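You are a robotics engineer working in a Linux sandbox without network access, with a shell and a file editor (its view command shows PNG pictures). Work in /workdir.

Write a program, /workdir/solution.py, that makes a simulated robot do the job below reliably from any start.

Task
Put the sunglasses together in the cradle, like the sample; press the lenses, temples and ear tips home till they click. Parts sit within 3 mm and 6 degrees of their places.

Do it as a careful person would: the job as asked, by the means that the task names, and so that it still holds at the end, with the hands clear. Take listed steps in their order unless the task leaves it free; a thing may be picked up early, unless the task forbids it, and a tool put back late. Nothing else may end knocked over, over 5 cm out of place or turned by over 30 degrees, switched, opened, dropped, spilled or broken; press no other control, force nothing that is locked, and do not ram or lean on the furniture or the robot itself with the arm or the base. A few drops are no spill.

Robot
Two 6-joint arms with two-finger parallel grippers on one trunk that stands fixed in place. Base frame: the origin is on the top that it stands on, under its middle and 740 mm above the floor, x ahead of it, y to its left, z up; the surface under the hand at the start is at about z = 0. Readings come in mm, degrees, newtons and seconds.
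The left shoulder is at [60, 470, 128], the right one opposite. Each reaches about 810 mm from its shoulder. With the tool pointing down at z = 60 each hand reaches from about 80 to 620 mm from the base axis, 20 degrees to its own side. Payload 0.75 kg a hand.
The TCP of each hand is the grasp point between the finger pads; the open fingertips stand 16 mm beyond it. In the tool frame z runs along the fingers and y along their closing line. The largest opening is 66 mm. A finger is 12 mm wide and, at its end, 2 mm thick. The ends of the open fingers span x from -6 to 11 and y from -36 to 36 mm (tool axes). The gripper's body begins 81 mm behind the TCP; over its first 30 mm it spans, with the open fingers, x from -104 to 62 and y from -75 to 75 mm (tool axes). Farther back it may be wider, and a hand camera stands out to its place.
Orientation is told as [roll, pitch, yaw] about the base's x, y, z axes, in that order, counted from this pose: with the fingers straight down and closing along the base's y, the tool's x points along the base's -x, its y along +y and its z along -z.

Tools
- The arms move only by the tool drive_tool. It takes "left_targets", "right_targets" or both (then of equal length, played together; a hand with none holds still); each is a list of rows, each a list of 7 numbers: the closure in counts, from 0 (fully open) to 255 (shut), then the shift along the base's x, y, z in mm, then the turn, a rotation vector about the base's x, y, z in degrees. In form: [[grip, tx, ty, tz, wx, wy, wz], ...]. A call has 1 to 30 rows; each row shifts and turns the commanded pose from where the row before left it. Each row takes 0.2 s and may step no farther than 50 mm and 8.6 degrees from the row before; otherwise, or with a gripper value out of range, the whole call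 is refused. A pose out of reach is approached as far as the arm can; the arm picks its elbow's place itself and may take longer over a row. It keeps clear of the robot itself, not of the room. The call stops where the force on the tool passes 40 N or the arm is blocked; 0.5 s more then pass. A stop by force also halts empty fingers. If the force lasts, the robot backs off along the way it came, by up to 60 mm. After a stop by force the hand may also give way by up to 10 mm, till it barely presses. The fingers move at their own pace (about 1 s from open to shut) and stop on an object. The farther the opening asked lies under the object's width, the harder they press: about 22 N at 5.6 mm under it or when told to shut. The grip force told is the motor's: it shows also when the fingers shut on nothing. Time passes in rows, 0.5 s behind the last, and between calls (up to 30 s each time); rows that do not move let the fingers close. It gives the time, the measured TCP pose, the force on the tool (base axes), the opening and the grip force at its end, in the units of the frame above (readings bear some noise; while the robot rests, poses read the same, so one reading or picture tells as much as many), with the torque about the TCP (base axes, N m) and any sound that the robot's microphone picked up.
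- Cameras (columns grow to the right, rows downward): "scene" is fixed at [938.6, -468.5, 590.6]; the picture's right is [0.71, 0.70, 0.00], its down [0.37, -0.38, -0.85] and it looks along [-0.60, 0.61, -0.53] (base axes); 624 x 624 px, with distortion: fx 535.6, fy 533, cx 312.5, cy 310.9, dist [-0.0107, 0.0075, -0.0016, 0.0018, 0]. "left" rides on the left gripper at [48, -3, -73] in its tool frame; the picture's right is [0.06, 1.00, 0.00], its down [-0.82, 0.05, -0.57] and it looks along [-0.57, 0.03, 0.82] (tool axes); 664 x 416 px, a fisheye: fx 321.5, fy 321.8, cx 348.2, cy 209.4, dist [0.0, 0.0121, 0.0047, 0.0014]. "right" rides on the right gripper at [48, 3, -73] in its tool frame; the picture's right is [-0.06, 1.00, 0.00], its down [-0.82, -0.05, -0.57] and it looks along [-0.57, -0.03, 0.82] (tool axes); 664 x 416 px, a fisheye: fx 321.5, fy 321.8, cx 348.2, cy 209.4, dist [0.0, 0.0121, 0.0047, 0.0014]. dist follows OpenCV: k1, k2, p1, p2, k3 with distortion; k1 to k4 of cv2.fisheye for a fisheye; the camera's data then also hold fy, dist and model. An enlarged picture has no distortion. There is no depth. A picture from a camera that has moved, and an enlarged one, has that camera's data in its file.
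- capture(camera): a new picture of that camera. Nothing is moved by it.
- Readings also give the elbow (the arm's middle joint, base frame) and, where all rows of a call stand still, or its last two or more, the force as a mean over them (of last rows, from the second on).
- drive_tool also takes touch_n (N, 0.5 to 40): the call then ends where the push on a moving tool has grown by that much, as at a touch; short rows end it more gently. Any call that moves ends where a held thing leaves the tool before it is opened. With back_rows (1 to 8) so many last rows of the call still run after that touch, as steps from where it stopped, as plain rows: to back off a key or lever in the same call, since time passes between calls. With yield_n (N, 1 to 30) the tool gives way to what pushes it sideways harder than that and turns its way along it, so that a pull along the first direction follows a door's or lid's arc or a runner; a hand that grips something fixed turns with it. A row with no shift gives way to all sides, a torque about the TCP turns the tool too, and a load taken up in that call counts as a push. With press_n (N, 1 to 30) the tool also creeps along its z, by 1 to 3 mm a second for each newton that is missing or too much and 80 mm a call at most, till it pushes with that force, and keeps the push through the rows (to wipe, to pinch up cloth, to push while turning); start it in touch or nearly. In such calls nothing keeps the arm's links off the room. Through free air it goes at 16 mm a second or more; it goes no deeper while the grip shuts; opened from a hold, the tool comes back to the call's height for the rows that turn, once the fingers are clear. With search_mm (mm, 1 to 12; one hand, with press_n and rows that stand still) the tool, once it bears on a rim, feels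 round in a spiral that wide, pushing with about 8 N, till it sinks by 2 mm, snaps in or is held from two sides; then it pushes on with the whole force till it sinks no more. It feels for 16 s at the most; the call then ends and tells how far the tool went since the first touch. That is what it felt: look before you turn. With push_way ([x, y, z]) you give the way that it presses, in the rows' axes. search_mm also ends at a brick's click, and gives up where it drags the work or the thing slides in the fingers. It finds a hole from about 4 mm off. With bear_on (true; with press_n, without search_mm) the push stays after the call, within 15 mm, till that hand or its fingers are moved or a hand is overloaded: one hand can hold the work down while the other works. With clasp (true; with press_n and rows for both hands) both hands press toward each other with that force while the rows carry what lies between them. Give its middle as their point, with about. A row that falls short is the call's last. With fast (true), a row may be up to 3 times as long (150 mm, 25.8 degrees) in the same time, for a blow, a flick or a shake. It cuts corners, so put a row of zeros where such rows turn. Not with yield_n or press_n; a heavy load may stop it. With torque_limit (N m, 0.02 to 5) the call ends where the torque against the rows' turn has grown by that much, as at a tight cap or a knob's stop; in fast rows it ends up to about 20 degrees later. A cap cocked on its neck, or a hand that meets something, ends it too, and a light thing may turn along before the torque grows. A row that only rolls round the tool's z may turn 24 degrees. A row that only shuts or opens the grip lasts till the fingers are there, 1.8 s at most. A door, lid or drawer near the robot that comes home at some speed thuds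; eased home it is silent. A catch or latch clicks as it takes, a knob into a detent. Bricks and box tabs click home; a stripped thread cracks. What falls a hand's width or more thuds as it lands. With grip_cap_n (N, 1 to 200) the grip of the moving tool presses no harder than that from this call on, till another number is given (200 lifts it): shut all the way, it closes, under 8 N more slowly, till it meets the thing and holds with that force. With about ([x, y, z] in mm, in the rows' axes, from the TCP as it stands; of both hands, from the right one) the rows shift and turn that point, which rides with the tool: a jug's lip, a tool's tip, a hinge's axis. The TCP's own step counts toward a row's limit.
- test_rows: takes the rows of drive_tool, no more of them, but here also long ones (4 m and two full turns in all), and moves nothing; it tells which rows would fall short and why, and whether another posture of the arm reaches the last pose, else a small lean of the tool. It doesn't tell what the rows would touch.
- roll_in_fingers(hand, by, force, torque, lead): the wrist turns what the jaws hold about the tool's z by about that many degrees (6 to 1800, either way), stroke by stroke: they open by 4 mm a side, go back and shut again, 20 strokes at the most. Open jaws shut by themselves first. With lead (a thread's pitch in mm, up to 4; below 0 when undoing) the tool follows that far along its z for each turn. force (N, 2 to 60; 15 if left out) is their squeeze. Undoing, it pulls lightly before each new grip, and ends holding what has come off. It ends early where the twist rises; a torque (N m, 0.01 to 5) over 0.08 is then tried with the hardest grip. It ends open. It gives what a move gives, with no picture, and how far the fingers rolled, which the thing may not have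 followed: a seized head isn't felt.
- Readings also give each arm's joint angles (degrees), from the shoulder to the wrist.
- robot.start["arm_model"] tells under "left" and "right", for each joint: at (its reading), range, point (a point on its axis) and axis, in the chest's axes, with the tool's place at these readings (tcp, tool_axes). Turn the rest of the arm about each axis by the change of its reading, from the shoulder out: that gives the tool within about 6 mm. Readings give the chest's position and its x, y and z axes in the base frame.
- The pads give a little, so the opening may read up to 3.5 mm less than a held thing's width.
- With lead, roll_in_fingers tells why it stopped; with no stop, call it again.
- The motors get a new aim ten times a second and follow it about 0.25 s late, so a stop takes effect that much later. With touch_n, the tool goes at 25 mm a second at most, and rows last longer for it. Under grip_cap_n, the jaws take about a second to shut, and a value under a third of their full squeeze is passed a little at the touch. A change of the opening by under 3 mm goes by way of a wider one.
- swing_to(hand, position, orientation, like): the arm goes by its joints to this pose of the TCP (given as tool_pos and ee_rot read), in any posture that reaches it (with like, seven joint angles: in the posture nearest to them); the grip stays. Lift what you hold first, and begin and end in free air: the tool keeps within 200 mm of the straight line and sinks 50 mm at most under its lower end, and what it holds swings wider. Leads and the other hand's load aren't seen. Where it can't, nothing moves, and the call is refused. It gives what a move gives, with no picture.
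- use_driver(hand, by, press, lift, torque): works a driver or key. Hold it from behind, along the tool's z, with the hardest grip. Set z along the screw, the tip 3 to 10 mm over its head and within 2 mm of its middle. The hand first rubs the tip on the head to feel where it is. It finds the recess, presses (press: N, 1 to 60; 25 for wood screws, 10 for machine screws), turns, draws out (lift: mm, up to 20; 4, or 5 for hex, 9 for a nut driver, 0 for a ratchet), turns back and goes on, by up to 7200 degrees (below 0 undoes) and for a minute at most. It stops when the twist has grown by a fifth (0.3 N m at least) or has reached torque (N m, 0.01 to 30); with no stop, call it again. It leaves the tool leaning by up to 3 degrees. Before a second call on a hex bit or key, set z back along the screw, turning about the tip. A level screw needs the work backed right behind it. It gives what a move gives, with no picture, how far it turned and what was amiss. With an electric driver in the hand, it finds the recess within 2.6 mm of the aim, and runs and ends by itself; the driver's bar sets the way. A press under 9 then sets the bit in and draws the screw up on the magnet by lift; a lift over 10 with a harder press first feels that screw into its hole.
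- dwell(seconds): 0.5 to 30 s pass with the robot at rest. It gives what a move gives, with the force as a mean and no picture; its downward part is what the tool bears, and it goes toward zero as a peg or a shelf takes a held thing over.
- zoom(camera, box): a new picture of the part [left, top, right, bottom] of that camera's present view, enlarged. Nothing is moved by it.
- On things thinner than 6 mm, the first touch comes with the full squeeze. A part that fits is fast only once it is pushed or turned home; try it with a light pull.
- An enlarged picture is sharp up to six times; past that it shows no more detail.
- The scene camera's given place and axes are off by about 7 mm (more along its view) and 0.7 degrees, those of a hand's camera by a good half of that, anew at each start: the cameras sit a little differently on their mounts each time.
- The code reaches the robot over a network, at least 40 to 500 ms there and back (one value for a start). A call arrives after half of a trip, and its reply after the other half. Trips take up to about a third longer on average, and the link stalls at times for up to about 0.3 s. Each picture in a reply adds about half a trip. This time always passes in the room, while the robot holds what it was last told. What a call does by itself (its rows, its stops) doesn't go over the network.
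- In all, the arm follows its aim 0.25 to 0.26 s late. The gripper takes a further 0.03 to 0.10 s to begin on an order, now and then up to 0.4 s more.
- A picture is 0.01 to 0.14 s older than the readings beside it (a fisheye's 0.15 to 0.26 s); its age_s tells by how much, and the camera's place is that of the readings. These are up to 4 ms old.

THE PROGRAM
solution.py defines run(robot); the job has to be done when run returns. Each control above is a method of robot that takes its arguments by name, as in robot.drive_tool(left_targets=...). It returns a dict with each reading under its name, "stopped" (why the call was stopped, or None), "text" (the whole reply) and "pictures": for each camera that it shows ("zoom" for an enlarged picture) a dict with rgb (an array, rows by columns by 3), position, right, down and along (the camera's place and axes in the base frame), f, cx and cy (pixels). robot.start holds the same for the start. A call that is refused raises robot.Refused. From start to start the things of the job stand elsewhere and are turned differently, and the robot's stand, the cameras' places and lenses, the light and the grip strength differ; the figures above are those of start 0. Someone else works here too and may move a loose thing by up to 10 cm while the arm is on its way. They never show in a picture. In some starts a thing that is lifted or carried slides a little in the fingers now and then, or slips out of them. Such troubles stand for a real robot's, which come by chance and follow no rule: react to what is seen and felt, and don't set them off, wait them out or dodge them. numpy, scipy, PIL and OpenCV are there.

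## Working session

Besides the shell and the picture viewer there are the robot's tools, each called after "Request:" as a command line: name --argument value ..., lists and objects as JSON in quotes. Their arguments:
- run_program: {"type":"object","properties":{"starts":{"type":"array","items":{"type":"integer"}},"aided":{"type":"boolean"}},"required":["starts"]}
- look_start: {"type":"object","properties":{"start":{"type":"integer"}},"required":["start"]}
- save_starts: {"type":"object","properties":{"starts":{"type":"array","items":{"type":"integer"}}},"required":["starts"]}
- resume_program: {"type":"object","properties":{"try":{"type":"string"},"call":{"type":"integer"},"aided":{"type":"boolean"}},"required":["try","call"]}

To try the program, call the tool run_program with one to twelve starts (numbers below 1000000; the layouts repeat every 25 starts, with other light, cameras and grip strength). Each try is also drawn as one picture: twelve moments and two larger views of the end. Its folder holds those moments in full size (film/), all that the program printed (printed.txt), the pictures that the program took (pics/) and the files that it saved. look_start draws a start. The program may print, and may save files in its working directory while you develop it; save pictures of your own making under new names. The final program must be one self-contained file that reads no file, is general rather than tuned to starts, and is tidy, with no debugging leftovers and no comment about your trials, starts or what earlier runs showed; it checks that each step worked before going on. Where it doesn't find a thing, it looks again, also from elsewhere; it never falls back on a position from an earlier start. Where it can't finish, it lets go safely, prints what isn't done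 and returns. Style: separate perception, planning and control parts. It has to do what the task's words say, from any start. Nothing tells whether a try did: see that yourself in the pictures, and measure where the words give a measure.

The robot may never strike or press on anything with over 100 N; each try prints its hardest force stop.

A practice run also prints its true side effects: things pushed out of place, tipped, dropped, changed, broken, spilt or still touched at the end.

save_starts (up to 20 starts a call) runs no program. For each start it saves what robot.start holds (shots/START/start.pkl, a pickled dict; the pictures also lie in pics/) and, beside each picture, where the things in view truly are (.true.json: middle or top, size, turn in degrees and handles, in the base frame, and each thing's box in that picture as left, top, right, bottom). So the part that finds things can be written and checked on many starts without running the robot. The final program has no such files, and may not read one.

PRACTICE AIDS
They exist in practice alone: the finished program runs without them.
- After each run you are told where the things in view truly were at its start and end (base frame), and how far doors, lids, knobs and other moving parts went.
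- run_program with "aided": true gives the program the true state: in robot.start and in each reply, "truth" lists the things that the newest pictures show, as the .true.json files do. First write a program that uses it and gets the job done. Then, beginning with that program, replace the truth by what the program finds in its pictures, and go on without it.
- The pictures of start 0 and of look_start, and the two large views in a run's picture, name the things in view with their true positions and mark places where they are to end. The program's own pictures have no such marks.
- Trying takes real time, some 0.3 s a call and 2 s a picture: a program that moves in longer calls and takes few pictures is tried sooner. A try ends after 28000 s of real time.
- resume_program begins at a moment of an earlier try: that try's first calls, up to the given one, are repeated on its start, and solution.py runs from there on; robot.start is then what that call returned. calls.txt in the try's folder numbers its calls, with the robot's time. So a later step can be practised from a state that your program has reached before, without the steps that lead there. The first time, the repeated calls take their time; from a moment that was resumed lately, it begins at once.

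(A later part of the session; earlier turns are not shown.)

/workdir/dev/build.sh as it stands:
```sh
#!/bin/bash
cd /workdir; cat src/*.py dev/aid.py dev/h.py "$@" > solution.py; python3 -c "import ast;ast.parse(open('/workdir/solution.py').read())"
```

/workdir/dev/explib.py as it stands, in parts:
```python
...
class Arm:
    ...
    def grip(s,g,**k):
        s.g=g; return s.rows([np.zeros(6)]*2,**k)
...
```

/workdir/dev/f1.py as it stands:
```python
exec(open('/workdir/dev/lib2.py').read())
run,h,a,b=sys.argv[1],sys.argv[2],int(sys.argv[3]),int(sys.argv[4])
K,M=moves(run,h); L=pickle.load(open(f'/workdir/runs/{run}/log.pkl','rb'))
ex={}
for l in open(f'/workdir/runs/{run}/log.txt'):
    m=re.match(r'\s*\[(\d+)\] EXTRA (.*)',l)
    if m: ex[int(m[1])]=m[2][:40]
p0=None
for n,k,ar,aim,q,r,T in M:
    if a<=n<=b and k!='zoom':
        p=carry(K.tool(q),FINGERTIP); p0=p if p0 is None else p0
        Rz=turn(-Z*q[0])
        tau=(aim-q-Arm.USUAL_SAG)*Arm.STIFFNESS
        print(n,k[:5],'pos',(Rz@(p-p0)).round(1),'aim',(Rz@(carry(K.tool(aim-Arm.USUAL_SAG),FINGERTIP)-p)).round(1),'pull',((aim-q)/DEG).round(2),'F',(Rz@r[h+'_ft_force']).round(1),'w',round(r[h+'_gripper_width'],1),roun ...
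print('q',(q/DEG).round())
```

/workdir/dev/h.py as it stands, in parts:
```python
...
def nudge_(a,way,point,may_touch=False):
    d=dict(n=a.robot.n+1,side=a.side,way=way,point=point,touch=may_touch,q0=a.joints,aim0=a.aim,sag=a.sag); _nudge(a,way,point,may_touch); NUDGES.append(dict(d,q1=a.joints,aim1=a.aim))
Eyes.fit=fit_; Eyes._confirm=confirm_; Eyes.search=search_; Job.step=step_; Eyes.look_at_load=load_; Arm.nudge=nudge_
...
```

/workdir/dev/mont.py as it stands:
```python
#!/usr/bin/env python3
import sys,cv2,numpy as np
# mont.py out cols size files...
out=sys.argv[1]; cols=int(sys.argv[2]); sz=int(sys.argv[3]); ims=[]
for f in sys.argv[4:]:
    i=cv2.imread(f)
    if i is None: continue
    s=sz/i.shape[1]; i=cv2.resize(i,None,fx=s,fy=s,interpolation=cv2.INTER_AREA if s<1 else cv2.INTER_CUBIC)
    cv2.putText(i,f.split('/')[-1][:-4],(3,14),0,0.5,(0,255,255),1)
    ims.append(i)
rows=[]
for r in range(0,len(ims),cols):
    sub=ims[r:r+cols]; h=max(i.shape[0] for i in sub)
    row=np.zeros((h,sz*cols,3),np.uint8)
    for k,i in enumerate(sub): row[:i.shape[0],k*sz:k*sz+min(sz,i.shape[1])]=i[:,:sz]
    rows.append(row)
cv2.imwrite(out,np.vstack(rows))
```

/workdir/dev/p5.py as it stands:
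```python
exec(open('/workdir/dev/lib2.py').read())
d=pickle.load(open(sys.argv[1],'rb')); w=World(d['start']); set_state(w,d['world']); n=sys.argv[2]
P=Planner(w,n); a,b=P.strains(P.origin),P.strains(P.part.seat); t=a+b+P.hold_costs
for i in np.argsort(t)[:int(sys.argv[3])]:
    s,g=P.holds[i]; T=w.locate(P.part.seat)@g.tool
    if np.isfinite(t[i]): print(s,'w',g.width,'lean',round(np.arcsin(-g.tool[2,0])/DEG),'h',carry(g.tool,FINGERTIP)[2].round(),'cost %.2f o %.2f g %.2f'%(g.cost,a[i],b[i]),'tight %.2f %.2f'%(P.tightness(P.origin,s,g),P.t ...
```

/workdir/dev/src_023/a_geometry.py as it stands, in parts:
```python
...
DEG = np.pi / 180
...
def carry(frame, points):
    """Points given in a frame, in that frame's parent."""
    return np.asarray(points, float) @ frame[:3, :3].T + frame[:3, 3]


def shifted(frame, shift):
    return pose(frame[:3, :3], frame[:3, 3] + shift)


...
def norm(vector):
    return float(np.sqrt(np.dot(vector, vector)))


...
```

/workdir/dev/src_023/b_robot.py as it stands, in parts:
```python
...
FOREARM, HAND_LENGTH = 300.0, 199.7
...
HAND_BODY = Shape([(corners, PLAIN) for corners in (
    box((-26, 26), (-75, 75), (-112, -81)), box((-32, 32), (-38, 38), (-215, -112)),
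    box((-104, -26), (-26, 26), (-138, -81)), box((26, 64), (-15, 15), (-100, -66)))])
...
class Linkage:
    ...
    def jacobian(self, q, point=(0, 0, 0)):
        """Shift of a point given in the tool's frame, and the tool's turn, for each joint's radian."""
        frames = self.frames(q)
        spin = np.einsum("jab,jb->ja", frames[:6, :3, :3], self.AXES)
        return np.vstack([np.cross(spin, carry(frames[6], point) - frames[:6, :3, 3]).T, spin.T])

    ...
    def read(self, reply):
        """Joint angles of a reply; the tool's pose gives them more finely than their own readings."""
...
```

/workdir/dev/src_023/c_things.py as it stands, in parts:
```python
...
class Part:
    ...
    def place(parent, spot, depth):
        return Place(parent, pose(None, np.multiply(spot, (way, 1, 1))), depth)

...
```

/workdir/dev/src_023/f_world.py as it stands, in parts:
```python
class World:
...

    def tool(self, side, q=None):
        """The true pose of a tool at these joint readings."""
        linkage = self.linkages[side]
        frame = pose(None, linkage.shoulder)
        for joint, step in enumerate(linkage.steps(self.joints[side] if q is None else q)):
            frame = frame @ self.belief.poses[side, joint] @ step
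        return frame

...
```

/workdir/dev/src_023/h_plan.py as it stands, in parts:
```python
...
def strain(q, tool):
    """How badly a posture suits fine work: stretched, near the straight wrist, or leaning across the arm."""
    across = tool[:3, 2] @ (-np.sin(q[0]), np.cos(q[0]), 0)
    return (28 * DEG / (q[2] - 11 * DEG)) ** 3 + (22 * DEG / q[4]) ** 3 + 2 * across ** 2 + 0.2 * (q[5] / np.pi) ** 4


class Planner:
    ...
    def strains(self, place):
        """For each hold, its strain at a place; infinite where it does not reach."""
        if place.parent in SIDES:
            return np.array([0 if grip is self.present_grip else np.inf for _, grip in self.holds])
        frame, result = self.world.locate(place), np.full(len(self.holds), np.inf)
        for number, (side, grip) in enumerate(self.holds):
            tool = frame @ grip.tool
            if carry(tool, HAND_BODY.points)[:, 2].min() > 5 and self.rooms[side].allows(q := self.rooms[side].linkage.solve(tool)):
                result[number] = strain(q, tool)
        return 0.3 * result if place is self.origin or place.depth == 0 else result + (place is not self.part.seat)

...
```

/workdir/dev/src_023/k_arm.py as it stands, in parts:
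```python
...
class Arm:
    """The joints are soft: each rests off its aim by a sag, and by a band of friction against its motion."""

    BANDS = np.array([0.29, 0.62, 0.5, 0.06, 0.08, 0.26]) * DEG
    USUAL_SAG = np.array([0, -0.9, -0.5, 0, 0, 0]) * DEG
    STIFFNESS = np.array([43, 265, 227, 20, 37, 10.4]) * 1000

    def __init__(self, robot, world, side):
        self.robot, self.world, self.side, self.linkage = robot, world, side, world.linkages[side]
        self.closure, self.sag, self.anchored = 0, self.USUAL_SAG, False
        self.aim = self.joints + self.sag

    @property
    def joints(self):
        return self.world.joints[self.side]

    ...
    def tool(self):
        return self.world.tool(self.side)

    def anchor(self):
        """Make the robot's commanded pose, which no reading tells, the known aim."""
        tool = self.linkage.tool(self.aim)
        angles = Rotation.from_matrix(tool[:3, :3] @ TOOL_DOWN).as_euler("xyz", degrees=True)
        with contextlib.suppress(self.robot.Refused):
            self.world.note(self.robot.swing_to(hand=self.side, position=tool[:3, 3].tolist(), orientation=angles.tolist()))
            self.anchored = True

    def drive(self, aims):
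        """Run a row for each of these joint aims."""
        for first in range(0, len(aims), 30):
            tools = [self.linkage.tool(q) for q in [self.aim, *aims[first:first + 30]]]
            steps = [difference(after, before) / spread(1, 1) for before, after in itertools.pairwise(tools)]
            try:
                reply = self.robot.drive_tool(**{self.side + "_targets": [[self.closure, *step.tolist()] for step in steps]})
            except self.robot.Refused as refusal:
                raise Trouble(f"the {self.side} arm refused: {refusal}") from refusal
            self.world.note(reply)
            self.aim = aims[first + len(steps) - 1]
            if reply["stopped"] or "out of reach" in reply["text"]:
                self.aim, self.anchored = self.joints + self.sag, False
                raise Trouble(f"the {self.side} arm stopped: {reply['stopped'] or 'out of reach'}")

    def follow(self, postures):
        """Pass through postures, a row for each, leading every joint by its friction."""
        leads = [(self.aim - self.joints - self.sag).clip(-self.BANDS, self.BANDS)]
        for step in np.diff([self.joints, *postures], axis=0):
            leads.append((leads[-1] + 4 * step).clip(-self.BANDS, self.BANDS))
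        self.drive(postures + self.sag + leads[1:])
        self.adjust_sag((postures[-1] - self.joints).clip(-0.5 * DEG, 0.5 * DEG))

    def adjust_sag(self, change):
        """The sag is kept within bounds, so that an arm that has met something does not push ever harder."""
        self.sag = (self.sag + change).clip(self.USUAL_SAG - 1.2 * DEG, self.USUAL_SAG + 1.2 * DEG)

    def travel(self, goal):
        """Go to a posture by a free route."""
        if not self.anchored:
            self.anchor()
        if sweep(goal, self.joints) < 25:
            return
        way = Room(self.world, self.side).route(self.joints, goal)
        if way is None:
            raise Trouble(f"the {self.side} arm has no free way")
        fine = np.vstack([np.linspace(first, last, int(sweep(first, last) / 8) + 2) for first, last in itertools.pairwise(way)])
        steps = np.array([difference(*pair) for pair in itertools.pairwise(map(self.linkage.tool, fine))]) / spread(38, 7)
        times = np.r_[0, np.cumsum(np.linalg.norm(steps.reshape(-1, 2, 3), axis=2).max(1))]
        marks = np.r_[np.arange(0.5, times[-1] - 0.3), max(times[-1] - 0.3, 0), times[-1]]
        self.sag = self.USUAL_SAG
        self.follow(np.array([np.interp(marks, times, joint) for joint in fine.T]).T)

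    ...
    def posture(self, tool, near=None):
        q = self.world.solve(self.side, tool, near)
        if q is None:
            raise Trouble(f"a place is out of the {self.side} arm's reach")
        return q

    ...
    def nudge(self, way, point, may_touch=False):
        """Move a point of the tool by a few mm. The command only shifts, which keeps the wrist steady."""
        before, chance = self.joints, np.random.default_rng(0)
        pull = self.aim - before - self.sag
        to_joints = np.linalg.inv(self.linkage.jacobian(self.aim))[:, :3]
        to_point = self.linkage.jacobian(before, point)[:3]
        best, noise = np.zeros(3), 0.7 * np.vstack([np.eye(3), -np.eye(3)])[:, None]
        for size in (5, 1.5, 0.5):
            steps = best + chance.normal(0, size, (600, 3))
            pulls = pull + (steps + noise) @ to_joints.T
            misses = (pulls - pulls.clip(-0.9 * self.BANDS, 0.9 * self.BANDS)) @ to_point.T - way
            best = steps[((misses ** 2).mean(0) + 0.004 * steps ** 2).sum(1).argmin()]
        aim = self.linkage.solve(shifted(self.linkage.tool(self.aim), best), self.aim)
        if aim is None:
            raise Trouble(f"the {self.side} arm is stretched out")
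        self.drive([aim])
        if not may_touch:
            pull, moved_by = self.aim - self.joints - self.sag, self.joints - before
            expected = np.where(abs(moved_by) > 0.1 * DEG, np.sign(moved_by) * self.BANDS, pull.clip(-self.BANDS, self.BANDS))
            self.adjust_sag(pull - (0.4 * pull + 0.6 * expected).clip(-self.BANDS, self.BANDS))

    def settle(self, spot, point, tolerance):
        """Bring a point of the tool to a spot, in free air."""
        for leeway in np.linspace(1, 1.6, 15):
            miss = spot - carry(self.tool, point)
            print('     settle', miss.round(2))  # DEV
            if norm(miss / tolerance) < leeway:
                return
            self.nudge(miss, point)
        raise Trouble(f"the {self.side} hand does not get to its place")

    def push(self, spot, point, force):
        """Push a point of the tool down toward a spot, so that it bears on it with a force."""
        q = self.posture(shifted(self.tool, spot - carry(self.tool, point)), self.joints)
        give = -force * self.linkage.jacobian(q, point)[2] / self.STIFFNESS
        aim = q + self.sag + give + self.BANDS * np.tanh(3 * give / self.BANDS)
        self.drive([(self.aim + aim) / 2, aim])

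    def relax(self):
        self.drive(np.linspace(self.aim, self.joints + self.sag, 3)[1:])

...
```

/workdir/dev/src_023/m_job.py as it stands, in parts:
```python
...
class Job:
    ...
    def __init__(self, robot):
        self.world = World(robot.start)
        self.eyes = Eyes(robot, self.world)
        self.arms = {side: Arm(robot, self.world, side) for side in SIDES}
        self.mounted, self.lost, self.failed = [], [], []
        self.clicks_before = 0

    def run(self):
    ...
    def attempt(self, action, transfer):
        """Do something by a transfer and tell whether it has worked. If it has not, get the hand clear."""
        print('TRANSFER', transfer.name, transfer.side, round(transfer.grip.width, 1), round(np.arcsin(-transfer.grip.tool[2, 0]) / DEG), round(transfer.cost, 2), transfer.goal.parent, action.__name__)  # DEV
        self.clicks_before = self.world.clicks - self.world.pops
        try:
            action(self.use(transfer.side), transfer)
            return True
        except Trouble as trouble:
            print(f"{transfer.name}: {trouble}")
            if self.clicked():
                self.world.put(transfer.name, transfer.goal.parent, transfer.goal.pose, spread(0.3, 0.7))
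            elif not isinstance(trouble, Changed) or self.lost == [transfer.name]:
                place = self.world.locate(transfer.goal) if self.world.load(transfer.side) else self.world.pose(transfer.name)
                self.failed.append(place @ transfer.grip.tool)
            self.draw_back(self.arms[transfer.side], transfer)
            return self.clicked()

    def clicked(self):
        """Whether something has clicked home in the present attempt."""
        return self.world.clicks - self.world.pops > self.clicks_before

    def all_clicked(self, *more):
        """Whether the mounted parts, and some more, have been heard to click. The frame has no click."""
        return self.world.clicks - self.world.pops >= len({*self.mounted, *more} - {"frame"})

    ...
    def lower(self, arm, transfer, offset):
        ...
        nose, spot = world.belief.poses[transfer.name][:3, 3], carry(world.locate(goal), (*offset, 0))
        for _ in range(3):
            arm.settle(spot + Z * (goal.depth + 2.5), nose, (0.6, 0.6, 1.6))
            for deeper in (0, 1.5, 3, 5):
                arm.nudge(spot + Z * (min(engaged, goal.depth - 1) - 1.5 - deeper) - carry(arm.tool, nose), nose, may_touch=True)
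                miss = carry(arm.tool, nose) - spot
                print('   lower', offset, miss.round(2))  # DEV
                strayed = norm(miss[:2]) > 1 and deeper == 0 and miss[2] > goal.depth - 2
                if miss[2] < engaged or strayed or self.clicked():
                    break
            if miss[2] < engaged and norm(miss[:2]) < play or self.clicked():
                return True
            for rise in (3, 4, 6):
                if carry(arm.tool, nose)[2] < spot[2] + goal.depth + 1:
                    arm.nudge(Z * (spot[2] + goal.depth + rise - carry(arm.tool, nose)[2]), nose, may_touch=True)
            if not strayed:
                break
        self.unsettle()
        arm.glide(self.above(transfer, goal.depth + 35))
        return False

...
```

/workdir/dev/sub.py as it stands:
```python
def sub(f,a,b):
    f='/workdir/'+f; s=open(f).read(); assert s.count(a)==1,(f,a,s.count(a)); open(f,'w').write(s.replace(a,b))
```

```bash
cd /workdir && python3 - <<'E'
exec(open('dev/sub.py').read())
f='src/k_arm.py'
sub(f,'''    USUAL_SAG = np.array([0, -0.9, -0.5, 0, 0, 0]) * DEG
    STIFFNESS = np.array([43, 265, 227, 20, 37, 10.4]) * 1000
''','''    STIFFNESS = np.array([43, 265, 227, 20, 37, 10.4]) * 1000
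    UNBORNE_WEIGHT = 9.5
''')
sub(f,'''        self.closure, self.sag, self.anchored = 0, self.USUAL_SAG, False
        self.aim = self.joints + self.sag
''','''        self.closure, self.bias, self.anchored = 0, np.zeros(6), False
        self.aim = self.aim_for(self.joints)
''')
sub(f,'''    def anchor(self):''','''    def aim_for(self, q):
        """The aim that makes up for the sag at a posture."""
        return q + self.bias + self.UNBORNE_WEIGHT * self.linkage.jacobian(q, -HAND_LENGTH * Z)[2] / self.STIFFNESS

    def bounded(self, change, most):
        """A change of the joints, scaled down so that it moves the hand by some mm at the most."""
        motion = self.linkage.jacobian(self.joints) @ change
        return change * min(most / (norm(motion * np.repeat((1, HAND_LENGTH), 3)) + 1e-9), 1)

    def adjust_bias(self, change):
        """The bias is kept within bounds, so that an arm that has met something does not push ever harder."""
        self.bias = self.bounded(self.bias + self.bounded(change, 6), 14)

    def anchor(self):''')
sub(f,'self.aim, self.anchored = self.joints + self.sag, False','self.aim, self.anchored = self.aim_for(self.joints), False')
sub(f,'''        leads = [(self.aim - self.joints - self.sag).clip(-self.BANDS, self.BANDS)]''','''        leads = [self.pull.clip(-self.BANDS, self.BANDS)]''')
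sub(f,'''        self.drive(postures + self.sag + leads[1:])
        self.adjust_sag((postures[-1] - self.joints).clip(-0.5 * DEG, 0.5 * DEG))

    def adjust_sag(self, change):
        """The sag is kept within bounds, so that an arm that has met something does not push ever harder."""
        self.sag = (self.sag + change).clip(self.USUAL_SAG - 1.2 * DEG, self.USUAL_SAG + 1.2 * DEG)
''','''        self.drive([self.aim_for(q) + lead for q, lead in zip(postures, leads[1:])])
        self.adjust_bias(postures[-1] - self.joints)
''')
sub(f,'''        return self.world.tool(self.side)
''','''        return self.world.tool(self.side)

    @property
    def pull(self):
        """How far each joint's aim draws it against its friction."""
        return self.aim - self.aim_for(self.joints)
''')
sub(f,'        self.sag = self.USUAL_SAG\n','        self.bias = np.zeros(6)\n')
sub(f,'''        before, chance = self.joints, np.random.default_rng(0)
        pull = self.aim - before - self.sag
''','''        before, pull, chance = self.joints, self.pull, np.random.default_rng(0)
''')
sub(f,'pull, moved_by = self.aim - self.joints - self.sag, self.joints - before','pull, moved_by = self.pull, self.joints - before')
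sub(f,'self.adjust_sag(pull','self.adjust_bias(pull')
sub(f,'aim = q + self.sag + give','aim = self.aim_for(q) + give')
sub(f,'np.linspace(self.aim, self.joints + self.sag, 3)','np.linspace(self.aim, self.aim_for(self.joints), 3)')
sub('dev/h.py','sag=a.sag','sag=a.aim_for(a.joints)-a.joints')
f='src/h_plan.py'
sub(f,'return (28 * DEG / (q[2] - 11 * DEG)) ** 3','return (32 * DEG / (q[2] - 11 * DEG)) ** 4')
sub(f,'''            tool = frame @ grip.tool
            if carry(tool, HAND_BODY.points)[:, 2].min() > 5 and''','''            tool = shifted(frame @ grip.tool, Z * place.depth)
            if carry(tool, HAND_BODY.points)[:, 2].min() > place.depth + 5 and''')
E
grep -n "sag" src/*.py; (python3 dev/p1.py 0 1 2 3 4 5 6 7 8 9 10 11 > /tmp/a.txt &  python3 dev/p1.py 12 13 14 15 16 17 18 19 20 21 22 23 24 > /tmp/b.txt; wait); cat /tmp/a.txt /tmp/b.txt; python3 dev/p5.py runs/023_start111/ck_310.pkl "left ear tip" 8
```

```text
src/k_arm.py:10:    """The joints are soft: each rests off its aim by a sag, and by a band of friction against its motion."""
src/k_arm.py:35:        """The aim that makes up for the sag at a posture."""
 0 |Fr17/22 0.9|Lr37/-0 2.5>Ll37/-4|Rr37/24 2.2|Rl6/10 0.6|Ll6/-0 0.4|Ll10/9 0.5|Rl10/9 0.6|3s
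 1 |Fr17/-0 0.9|Lr37/-4 0.9|Rr37/-16 1.7|Rl12/-5 1.9|Ll6/-0 0.3|Rl10/27 0.9|Ll10/-0 0.4|3s
 2 |Fr17/-0 0.5|Lr37/-4 0.7|Rr37/-4 1.0|Rl6/-0 0.6|Ll13/15 1.1|Ll10/27 1.0|Rl10/-0 0.4|2s
 3 |Fl17/7 0.5|Lr37/8 0.9|Rr37/-0 0.7|Ll6/-0 0.6|Rl6/-0 0.4|Ll10/-0 0.4|Rl10/-0 0.8|3s
 4 |Fr17/-0 0.4|Lr37/-0 0.7|Rr37/8 1.0|Rl6/10 0.6|Ll6/-0 0.3|Ll10/9 0.5|Rl10/9 0.5|3s
 5 |Fr17/-0 0.5|Lr37/-8 1.2|Rr37/4 0.8|Rl6/20 1.2|Ll6/40 g45 3.4|Rl10/36 1.0|Ll10/45 g47 2.7|4s
 6 |Fl17/-0 0.4|Ll37/-4 0.9|Rl37/-20 2.3|Lr6/-0 0.6|Rr13/25 1.3|Lr10/-0 0.5|Rr10/45 1.7|3s
 7 |Fl17/-7 0.7|Lr37/-0 2.6>Ll37/4|Rr37/-0 3.2>Rl37/16|Ll6/5 0.6|Rl13/25 1.4|Ll10/-0 0.5|Rl10/35 1.2|4s
 8 |Fr17/15 1.1|Lr37/-24 g46 2.9|Rr37/-12 g47 1.7|Rl11/-45 5.2|Ll13/15 1.1|Rl10/-45 4.0|Ll10/35 1.1|3s
 9 |Fl17/-0 0.4|Ll37/-4 0.9|Rl37/-20 2.2|Rr6/30 1.9|Lr6/-0 0.3|Rr10/27 0.8|Lr10/-0 0.5|3s
10 |Fr17/-0 2.0>Fl17/-0|Lr37/-0 2.5>Ll37/-4|Rr37/-0 2.5>Rl37/-4|Rl6/5 0.6|Ll6/-0 0.4|Ll10/9 0.5|Rl10/-0 0.4|8s
11 |Fr13/18 2.0|Lr50/16 2.8|Rr50/12 2.5|Rl13/15 1.0|Ll11/40 g45 4.5|Rl10/35 1.1|Ll10/45 2.1|3s
12 |Fr17/7 1.0|Lr37/-8 1.2|Rr37/4 0.8|Ll6/15 0.7|Rl6/5 0.4|Ll10/18 0.7|Rl10/18 0.6|3s
13 |Fr17/15 0.8|Lr37/-0 0.7|Rr37/4 0.9|Rl6/45 1.8|Ll6/35 1.1|Rl10/45 1.8|Ll10/36 1.4|2s
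14 |Fr17/-0 0.3|Lr37/-4 0.7|Rr37/-0 0.7|Rl6/20 0.7|Ll6/20 0.7|Ll10/27 0.9|Rl10/27 0.8|3s
15 |Fr17/-0 0.5|Lr37/-4 0.7|Rr37/-0 0.7|Rl6/15 0.9|Ll6/5 0.4|Rl10/18 0.8|Ll10/9 0.5|3s
16 |Fr17/15 1.2|Lr37/16 g48 1.8|Rr50/20 2.9|Rl6/30 1.4|Ll6/5 0.4|Rl10/27 1.0|Ll10/9 0.5|2s
17 |Fl17/-0 0.4|Ll37/-4 0.9|Rl37/-8 1.0|Lr6/-0 0.6|Rr12/25 1.8|Rr10/36 1.6|Lr10/-0 0.4|4s
18 |Fr17/15 0.9|Lr37/-8 1.1|Rr37/-4 0.8|Rl6/-0 1.1|Ll6/-0 0.4|Rl10/-0 0.6|Ll10/-0 0.4|4s
19 |Fr17/-0 0.5|Lr37/-0 0.7|Rr37/-4 0.7|Ll6/15 0.7|Rl6/10 0.5|Ll10/18 0.8|Rl10/18 0.7|3s
20 |Fr17/-0 0.4|Lr37/4 0.8|Rr37/12 2.0|Rl6/10 1.1|Ll6/10 0.6|Ll10/18 0.8|Rl10/9 0.6|4s
21 |Fr17/-0 0.5|Lr37/4 0.8|Rr37/16 1.5|Rl6/50 2.0|Ll6/25 0.8|Rl10/45 1.7|Ll10/27 1.1|2s
22 |Fr17/22 1.2|Lr37/-4 0.7|Rr37/-16 3.6>Rr37/-4|Rl6/15 0.8|Ll6/15 0.8|Ll10/18 0.9|Rl10/9 0.6|5s
23 |Fl17/7 0.9|Ll37/-12 1.3|Rl37/-16 3.5>Rl37/4|Rr12/-5 2.0|Lr6/-5 0.6|Rr10/18 1.2|Lr10/9 0.6|5s
24 |Fr17/-0 0.5|Lr37/-0 0.7|Rr37/-16 3.6>Rr37/-4|Rl6/15 1.3|Ll6/10 0.6|Ll10/18 0.7|Rl10/9 0.6|5s
left w 10 lean 45 h 14.0 cost 0.48 o 0.32 g 0.64 tight 0.29 inf nominal [-51.  44.  52.   1.  39.  -1.] read [-52.  45.  51.   5.  41.  -3.]
left w 10 lean 50 h 13.0 cost 0.59 o 0.38 g 0.65 tight 0.36 inf nominal [-55.  43.  56.  27.  36. -36.] read [-56.  44.  54.  31.  37. -37.]
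left w 10 lean 45 h 14.0 cost 0.48 o 0.29 g 0.93 tight 0.29 0.26 nominal [-47.  46.  48. -19.  44.  27.] read [-48.  46.  47. -14.  45.  25.]
left w 10 lean 54 h 14.0 cost 0.69 o 0.36 g 0.68 tight 0.75 0.81 nominal [-46.  41.  62. -33.  29.  41.] read [-47.  42.  61. -28.  30.  39.]
left w 10 lean 45 h 12.0 cost 0.48 o 0.33 g 1.05 tight 0.28 inf nominal [-55.  46.  47.  20.  45. -29.] read [-56.  47.  46.  24.  46. -30.]
left w 10 lean 55 h 13.0 cost 0.72 o 0.43 g 0.71 tight 0.51 inf nominal [-56.  41.  62.  37.  29. -46.] read [-57.  42.  61.  41.  30. -47.]
left w 10 lean 54 h 14.0 cost 0.69 o 0.40 g 0.87 tight 0.36 inf nominal [-51.  39.  65.   2.  22.  -2.] read [-52.  40.  64.   6.  23.  -4.]
left w 10 lean 54 h 14.0 cost 0.69 o 0.41 g 1.09 tight inf inf nominal [-42.  47.  52. -46.  45.  61.] read [-43.  47.  51. -41.  46.  58.]
```

```bash
cd /workdir && python3 - <<'E'
exec(open('dev/sub.py').read())
f='src/f_world.py'
sub(f,'''    def tool(self, side, q=None):''','''    @property
    def latched(self):
        """How many parts have clicked home and not popped out again."""
        return self.clicks - self.pops

    def tool(self, side, q=None):''')
f='src/k_arm.py'
sub(f,'''        """Bring a point of the tool to a spot, in free air."""
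        for leeway''','''        """Bring a point of the tool to a spot in free air, unless something pops out on the way."""
        pops = self.world.pops
        for leeway''')
sub(f,'if norm(miss / tolerance) < leeway:','if norm(miss / tolerance) < leeway or self.world.pops > pops:')
f='src/m_job.py'
sub(f,'        self.clicks_before = 0\n','        self.latched_before = self.pops_before = 0\n')
sub(f,'self.clicks_before = self.world.clicks - self.world.pops','self.latched_before, self.pops_before = self.world.latched, self.world.pops')
sub(f,'return self.world.clicks - self.world.pops > self.clicks_before','return self.world.latched > self.latched_before')
sub(f,'return self.world.clicks - self.world.pops >= len','return self.world.latched >= len')
sub(f,'''                if miss[2] < engaged or strayed or self.clicked():
                    break
            if miss[2] < engaged and norm(miss[:2]) < play or self.clicked():
                return True
''','''                if miss[2] < engaged or strayed or self.clicked():
                    break
            # A temple that has popped out would come along with an ear tip that is lifted from it.
            if miss[2] < engaged and norm(miss[:2]) < play or self.clicked() or world.pops > self.pops_before:
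                return True
''')
E
dev/build.sh
```

```text
(no output)
```

Request:
run_program --starts '[111,116,117,107]'

```text
start 111: the program ran to its end; ended at 415 s after 363 calls; force stops 0; side effects: none; picture: runs/024_start111/film.png
truly, at the start (base frame, mm): frame cradle middle [454.0, -22.0, 11.0], turned 146.0 degrees; sunglasses frame middle [363.0, -313.0, 19.0], turned -73.0 degrees; left tinted lens middle [432.0, -337.0, 19.0], turned 104.0 degrees; right tinted lens middle [453.0, -423.0, 19.0], turned 104.0 degrees; left temple middle [352.0, 194.0, 62.0], turned 73.0 degrees; right temple middle [374.0, 269.0, 62.0], turned 73.0 degrees; ear tip middle [440.0, 167.0, 41.0], turned 73.0 degrees; ear tip middle [463.0, 244.0, 41.0], turned 73.0 degrees; job tray middle [406.0, 219.0, 14.0], turned 73.0 degrees; mounted sample middle [158.0, 61.0, 90.0], turned 124.0 degrees; job tray middle [399.0, -391.0, 8.0], turned 104.0 degrees
truly, at the end (base frame, mm): frame cradle middle [454.0, -22.0, 11.0], turned 146.0 degrees; sunglasses frame middle [453.0, -22.0, 21.0], turned 148.0 degrees; left tinted lens middle [483.0, -40.0, 19.0], turned 148.0 degrees; right tinted lens middle [423.0, -3.0, 19.0], turned 147.0 degrees; left temple middle [505.0, -66.0, 71.0], turned 147.0 degrees; right temple middle [390.0, 5.0, 71.0], turned 148.0 degrees; ear tip middle [507.0, -59.0, 134.0], turned 148.0 degrees; ear tip middle [396.0, 10.0, 134.0], turned 143.0 degrees; job tray middle [399.0, -391.0, 8.0], turned 104.0 degrees; job tray middle [410.0, 217.0, 14.0], turned 73.0 degrees; face cloth middle [242.0, 708.0, 19.0], its own corners [[196.0, 809.0, 3.0], [189.0, 672.0, 6.0], [279.0, 580.0, 3.0], [319.0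, 760.0, 4.0]], 32% lying open
left lens: it has slid in the fingers
END mounted 7 clicks 7 pops 1 calls 363 real 701 cpu 18

start 116: the program ran to its end; ended at 208 s after 194 calls; force stops 0; side effects: none; picture: runs/024_start116/film.png
truly, at the start (base frame, mm): frame cradle middle [424.0, 19.0, 11.0], turned -2.0 degrees; sunglasses frame middle [293.0, -440.0, 19.0], turned -137.0 degrees; left tinted lens middle [409.0, -316.0, 19.0], turned 86.0 degrees; right tinted lens middle [404.0, -404.0, 19.0], turned 86.0 degrees; left temple middle [284.0, 198.0, 62.0], turned 99.0 degrees; right temple middle [271.0, 275.0, 62.0], turned 99.0 degrees; ear tip middle [375.0, 212.0, 41.0], turned 99.0 degrees; ear tip middle [362.0, 291.0, 41.0], turned 99.0 degrees; job tray middle [322.0, 244.0, 14.0], turned 99.0 degrees; mounted sample middle [115.0, -198.0, 90.0], turned 127.0 degrees; job tray middle [362.0, -358.0, 8.0], turned 86.0 degrees
truly, at the end (base frame, mm): frame cradle middle [424.0, 19.0, 11.0], turned -2.0 degrees; sunglasses frame middle [425.0, 18.0, 21.0], turned -2.0 degrees; left tinted lens middle [390.0, 19.0, 19.0], turned -2.0 degrees; right tinted lens middle [457.0, 34.0, 22.0], turned 3.0 degrees; left temple middle [284.0, 198.0, 62.0], turned 99.0 degrees; right temple middle [271.0, 275.0, 62.0], turned 99.0 degrees; ear tip middle [375.0, 212.0, 41.0], turned 99.0 degrees; ear tip middle [362.0, 291.0, 41.0], turned 99.0 degrees; job tray middle [362.0, -358.0, 8.0], turned 86.0 degrees; job tray middle [322.0, 244.0, 14.0], turned 99.0 degrees; mounted sample middle [115.0, -198.0, 90.0], turned 127.0 degrees; face cloth middle [192.0, 708.0, 19.0], its own corners [[146.0, 809.0, 3.0], [139.0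, 672.0, 6.0], [229.0, 580.0, 3.0], [269.0, 760.0, 4.0]], 32% lying open
right lens: the frame is not seen where it was
Stopped: no arm can take the right lens to its seat.
Not mounted: left temple, left ear tip, right lens, right temple, right ear tip
END mounted 2 clicks 1 pops 0 calls 194 real 343 cpu 12

start 117: the program ran to its end; ended at 428 s after 375 calls; force stops 0; side effects: none; picture: runs/024_start117/film.png
truly, at the start (base frame, mm): frame cradle middle [168.0, -24.0, 11.0], turned 77.0 degrees; sunglasses frame middle [187.0, 255.0, 16.0], turned -7.0 degrees; left tinted lens middle [74.0, 212.0, 19.0], turned -85.0 degrees; right tinted lens middle [66.0, 300.0, 19.0], turned -85.0 degrees; left temple middle [119.0, -262.0, 62.0], turned -91.0 degrees; right temple middle [118.0, -340.0, 62.0], turned -91.0 degrees; ear tip middle [27.0, -260.0, 41.0], turned -91.0 degrees; ear tip middle [26.0, -340.0, 41.0], turned -91.0 degrees; mounted sample middle [394.0, -99.0, 90.0], turned -71.0 degrees; job tray middle [74.0, -300.0, 14.0], turned -91.0 degrees; job tray middle [115.0, 260.0, 8.0], turned -85.0 degrees; lens towel middle [439.0, -754.0, 14.0], its own corners [[399.0, -726.0, 4.0], [375.0, -671.0, 22.0], [562.0, -745.0, 1.0], [469.0, -865.0, 4.0]], 37% lying open
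truly, at the end (base frame, mm): frame cradle middle [168.0, -24.0, 11.0], turned 76.0 degrees; sunglasses frame middle [168.0, -23.0, 21.0], turned 75.0 degrees; left tinted lens middle [159.0, -57.0, 19.0], turned 76.0 degrees; right tinted lens middle [177.0, 10.0, 19.0], turned 77.0 degrees; left temple middle [141.0, -86.0, 71.0], turned 75.0 degrees; right temple middle [175.0, 45.0, 71.0], turned 76.0 degrees; ear tip middle [149.0, -86.0, 134.0], turned 75.0 degrees; ear tip middle [182.0, 41.0, 134.0], turned 76.0 degrees; job tray middle [115.0, 260.0, 8.0], turned -85.0 degrees; job tray middle [75.0, -296.0, 14.0], turned -91.0 degrees; mounted sample middle [394.0, -99.0, 90.0], turned -71.0 degrees; face cloth middle [258.0, -758.0, 19.0], its own corners [[304.0, -859.0, 3.0], [311.0, -722.0, 6.0], [221.0, -630.0, 3.0], [181.0, -810.0, 4.0]], 32% lying open; lens towel middle [439.0, -754.0, 14.0], its own corners [[399.0, -726.0, 4.0], [375.0, -671.0, 22.0], [562.0, -745.0, 1.0], [469.0, -865.0, 4.0]], 37% lying open
END mounted 7 clicks 6 pops 0 calls 375 real 710 cpu 26

start 107: the program ran to its end; ended at 416 s after 373 calls; force stops 0; side effects: none; picture: runs/024_start107/film.png
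truly, at the start (base frame, mm): frame cradle middle [436.0, 48.0, 11.0], turned -60.0 degrees; sunglasses frame middle [264.0, -3.0, 7.0], turned 85.0 degrees; left tinted lens middle [423.0, -291.0, 19.0], turned 78.0 degrees; right tinted lens middle [404.0, -378.0, 19.0], turned 78.0 degrees; left temple middle [380.0, 256.0, 62.0], turned 99.0 degrees; right temple middle [367.0, 334.0, 62.0], turned 99.0 degrees; ear tip middle [471.0, 270.0, 41.0], turned 99.0 degrees; ear tip middle [458.0, 349.0, 41.0], turned 99.0 degrees; mounted sample middle [131.0, -144.0, 90.0], turned 101.0 degrees; job tray middle [418.0, 302.0, 14.0], turned 99.0 degrees; job tray middle [370.0, -325.0, 8.0], turned 78.0 degrees
truly, at the end (base frame, mm): frame cradle middle [436.0, 48.0, 11.0], turned -60.0 degrees; sunglasses frame middle [435.0, 48.0, 21.0], turned -59.0 degrees; left tinted lens middle [418.0, 78.0, 19.0], turned -59.0 degrees; right tinted lens middle [453.0, 18.0, 19.0], turned -61.0 degrees; left temple middle [410.0, 111.0, 71.0], turned -60.0 degrees; right temple middle [479.0, -5.0, 71.0], turned -61.0 degrees; ear tip middle [404.0, 106.0, 134.0], turned -60.0 degrees; ear tip middle [472.0, -7.0, 134.0], turned -56.0 degrees; job tray middle [370.0, -325.0, 8.0], turned 78.0 degrees; job tray middle [420.0, 302.0, 14.0], turned 99.0 degrees; mounted sample middle [131.0, -144.0, 90.0], turned 101.0 degrees; face cloth middle [242.0, 758.0, 19.0], its own corners [[196.0, 859.0, 3.0], [189.0, 722.0, 6.0], [279.0, 630.0, 3.0], [319.0, 810.0, 4.0]], 32% lying open
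END mounted 7 clicks 6 pops 0 calls 373 real 692 cpu 18
```

```bash
cd /workdir && sed -n '/TRANSFER right lens/,$p' runs/024_start116/log.txt | cut -c1-170 | head -70; tail -22 runs/024_start107/log.txt | cut -c1-170
```

```text
TRANSFER right lens right 49.8 20 4.16 frame move
  [165] r sees right lens 0.95 n173 [0.12 0.09 0.11] [-0.1  0.2 -0.2] tr 0.30
  [169] r sees right lens 0.93 n222 [-0.07 -0.17 -0.02] [-0.1  0.2  0.1] tr 0.19
     settle [-0.63  3.92 -8.29]
     settle [-0.8  -0.54  0.36]
     settle [-2.17  0.46 -4.35]
     settle [-0.23  0.3   0.31]
   crept [-0.2  0.  -0.6]
   width 47.9
  [175] r sees right lens 0.93 n187 [0.37 1.04 0.51] [ 0.   0.2 -2.7] tr 1.53
  [178] r load right lens True  | 0.87 | 0.80 2 [-0.72  0.11  0.63] [0.4 2.5 0.9] 47.7 sd 0.8
  [180] r sees frame 0.84 n258 [-0.13 -0.03 -0.14] [-0.3  0.1  0. ] tr 0.28
  [183] r sees frame 0.46! n173 [ 0.04 -0.01  0.02] [-0.   0.1  0. ] tr 0.13
  [183] r sees frame 0.51 n241 [-0.71 -0.25  0.32] [-0.8 -0.2 -0.5] tr 0.67
  [183] r sees frame 0.53 n257 [-0.69 -0.26  0.34] [-0.8 -0.1 -0.5] tr 0.61
right lens: the frame is not seen where it was
  [185] EXTRA ['stopped in row 4 (right hand): the held thing left the tool; the commanded pose is now the measured one'] stopped in row 4 (right hand): the held thing le
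CHECKPOINT  185 t 194.1
  [190] l sees right lens 0.63 n54 [ 0.03  1.38 -3.58] [-2.2  0.2  1.2] tr 3.27
  [190] l sees right lens 0.46! n89 [-0.95  1.72 -3.45] [-4.2  3.5  0.5] tr 4.22
  [190] l sees right lens 0.57 n123 [ 0.63 15.4  -0.82] [10.8  1.3  9.8] tr 15.26
  [193] l sees frame 0.76 n379 [ 0.96 -0.46  0.84] [0.5 0.4 1.8] tr 3.13
Stopped: no arm can take the right lens to its seat.
Not mounted: left temple, left ear tip, right lens, right temple, right ear tip
END mounted 2 clicks 1 pops 0 calls 194 real 343 cpu 12
  [345] l sees right ear tip 1.00 n207 [ 0.48 -0.01  0.03] [-0.1 -0.3  0. ] tr 0.31
     settle [ 0.71  4.71 -6.73]
     settle [-0.29  0.31 -0.61]
     settle [-0.75  3.15 -4.7 ]
     settle [-0.72  0.11 -2.07]
     settle [-0.77 -0.02 -1.29]
     settle [-1.18  0.28  0.19]
   crept [ 1.4 -0.6 -0.3]
   width 9.0
  [353] l sees right ear tip 0.97 n95 [-0.   -1.52 -0.05] [-0.7 -0.1 -0. ] tr 1.51
  [358] l load right ear tip True 0.72/0.97 | 0.99 0.96 | 0.98 0.88 6 [ 0.04 -0.02  0.01] [0.2 0.7 0.3] 9.0 sd 0.3
  [360] l sees right temple 1.00 n103 [-0.09  0.31  0.06] [ 0.1 -0.2 -0. ] tr 0.27
  [363] l sees right temple 0.94 n144 [-0.05 -0.01  0.32] [0.1 0.  0.1] tr 0.27
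     settle [ 1.93  0.3  -4.69]
     settle [ 0.24  0.26 -0.96]
   lower (0, 0) [ 0.7  -0.14 13.84]
   press 2 [ 0.37 -0.58  5.17]
   press 4 [ 0.17 -0.4   1.38]
  [368] EXTRA ['heard: snap'] None
   press 7 [-0.14  0.42  0.17]
  [372] l sees right ear tip 0.99 n217 [ 0.44 -0.03 -0.05] [-0.3  0.3  1.2] tr 0.53
END mounted 7 clicks 6 pops 0 calls 373 real 692 cpu 18
```

```bash
cd /workdir && cd runs/024_start116 && python3 ../../dev/mont.py /tmp/m.jpg 3 500 ov_0175.jpg ov_0178.jpg ov_0180.jpg ov_0183.jpg ov_0190.jpg ov_0193.jpg; cd ../..; python3 dev/f1.py 024_start116 right 172 187
```

```text
Traceback (most recent call last):
  File "/workdir/dev/f1.py", line 13, in <module>
    tau=(aim-q-Arm.USUAL_SAG)*Arm.STIFFNESS
               ^^^^^^^^^^^^^
AttributeError: type object 'Arm' has no attribute 'USUAL_SAG'
```

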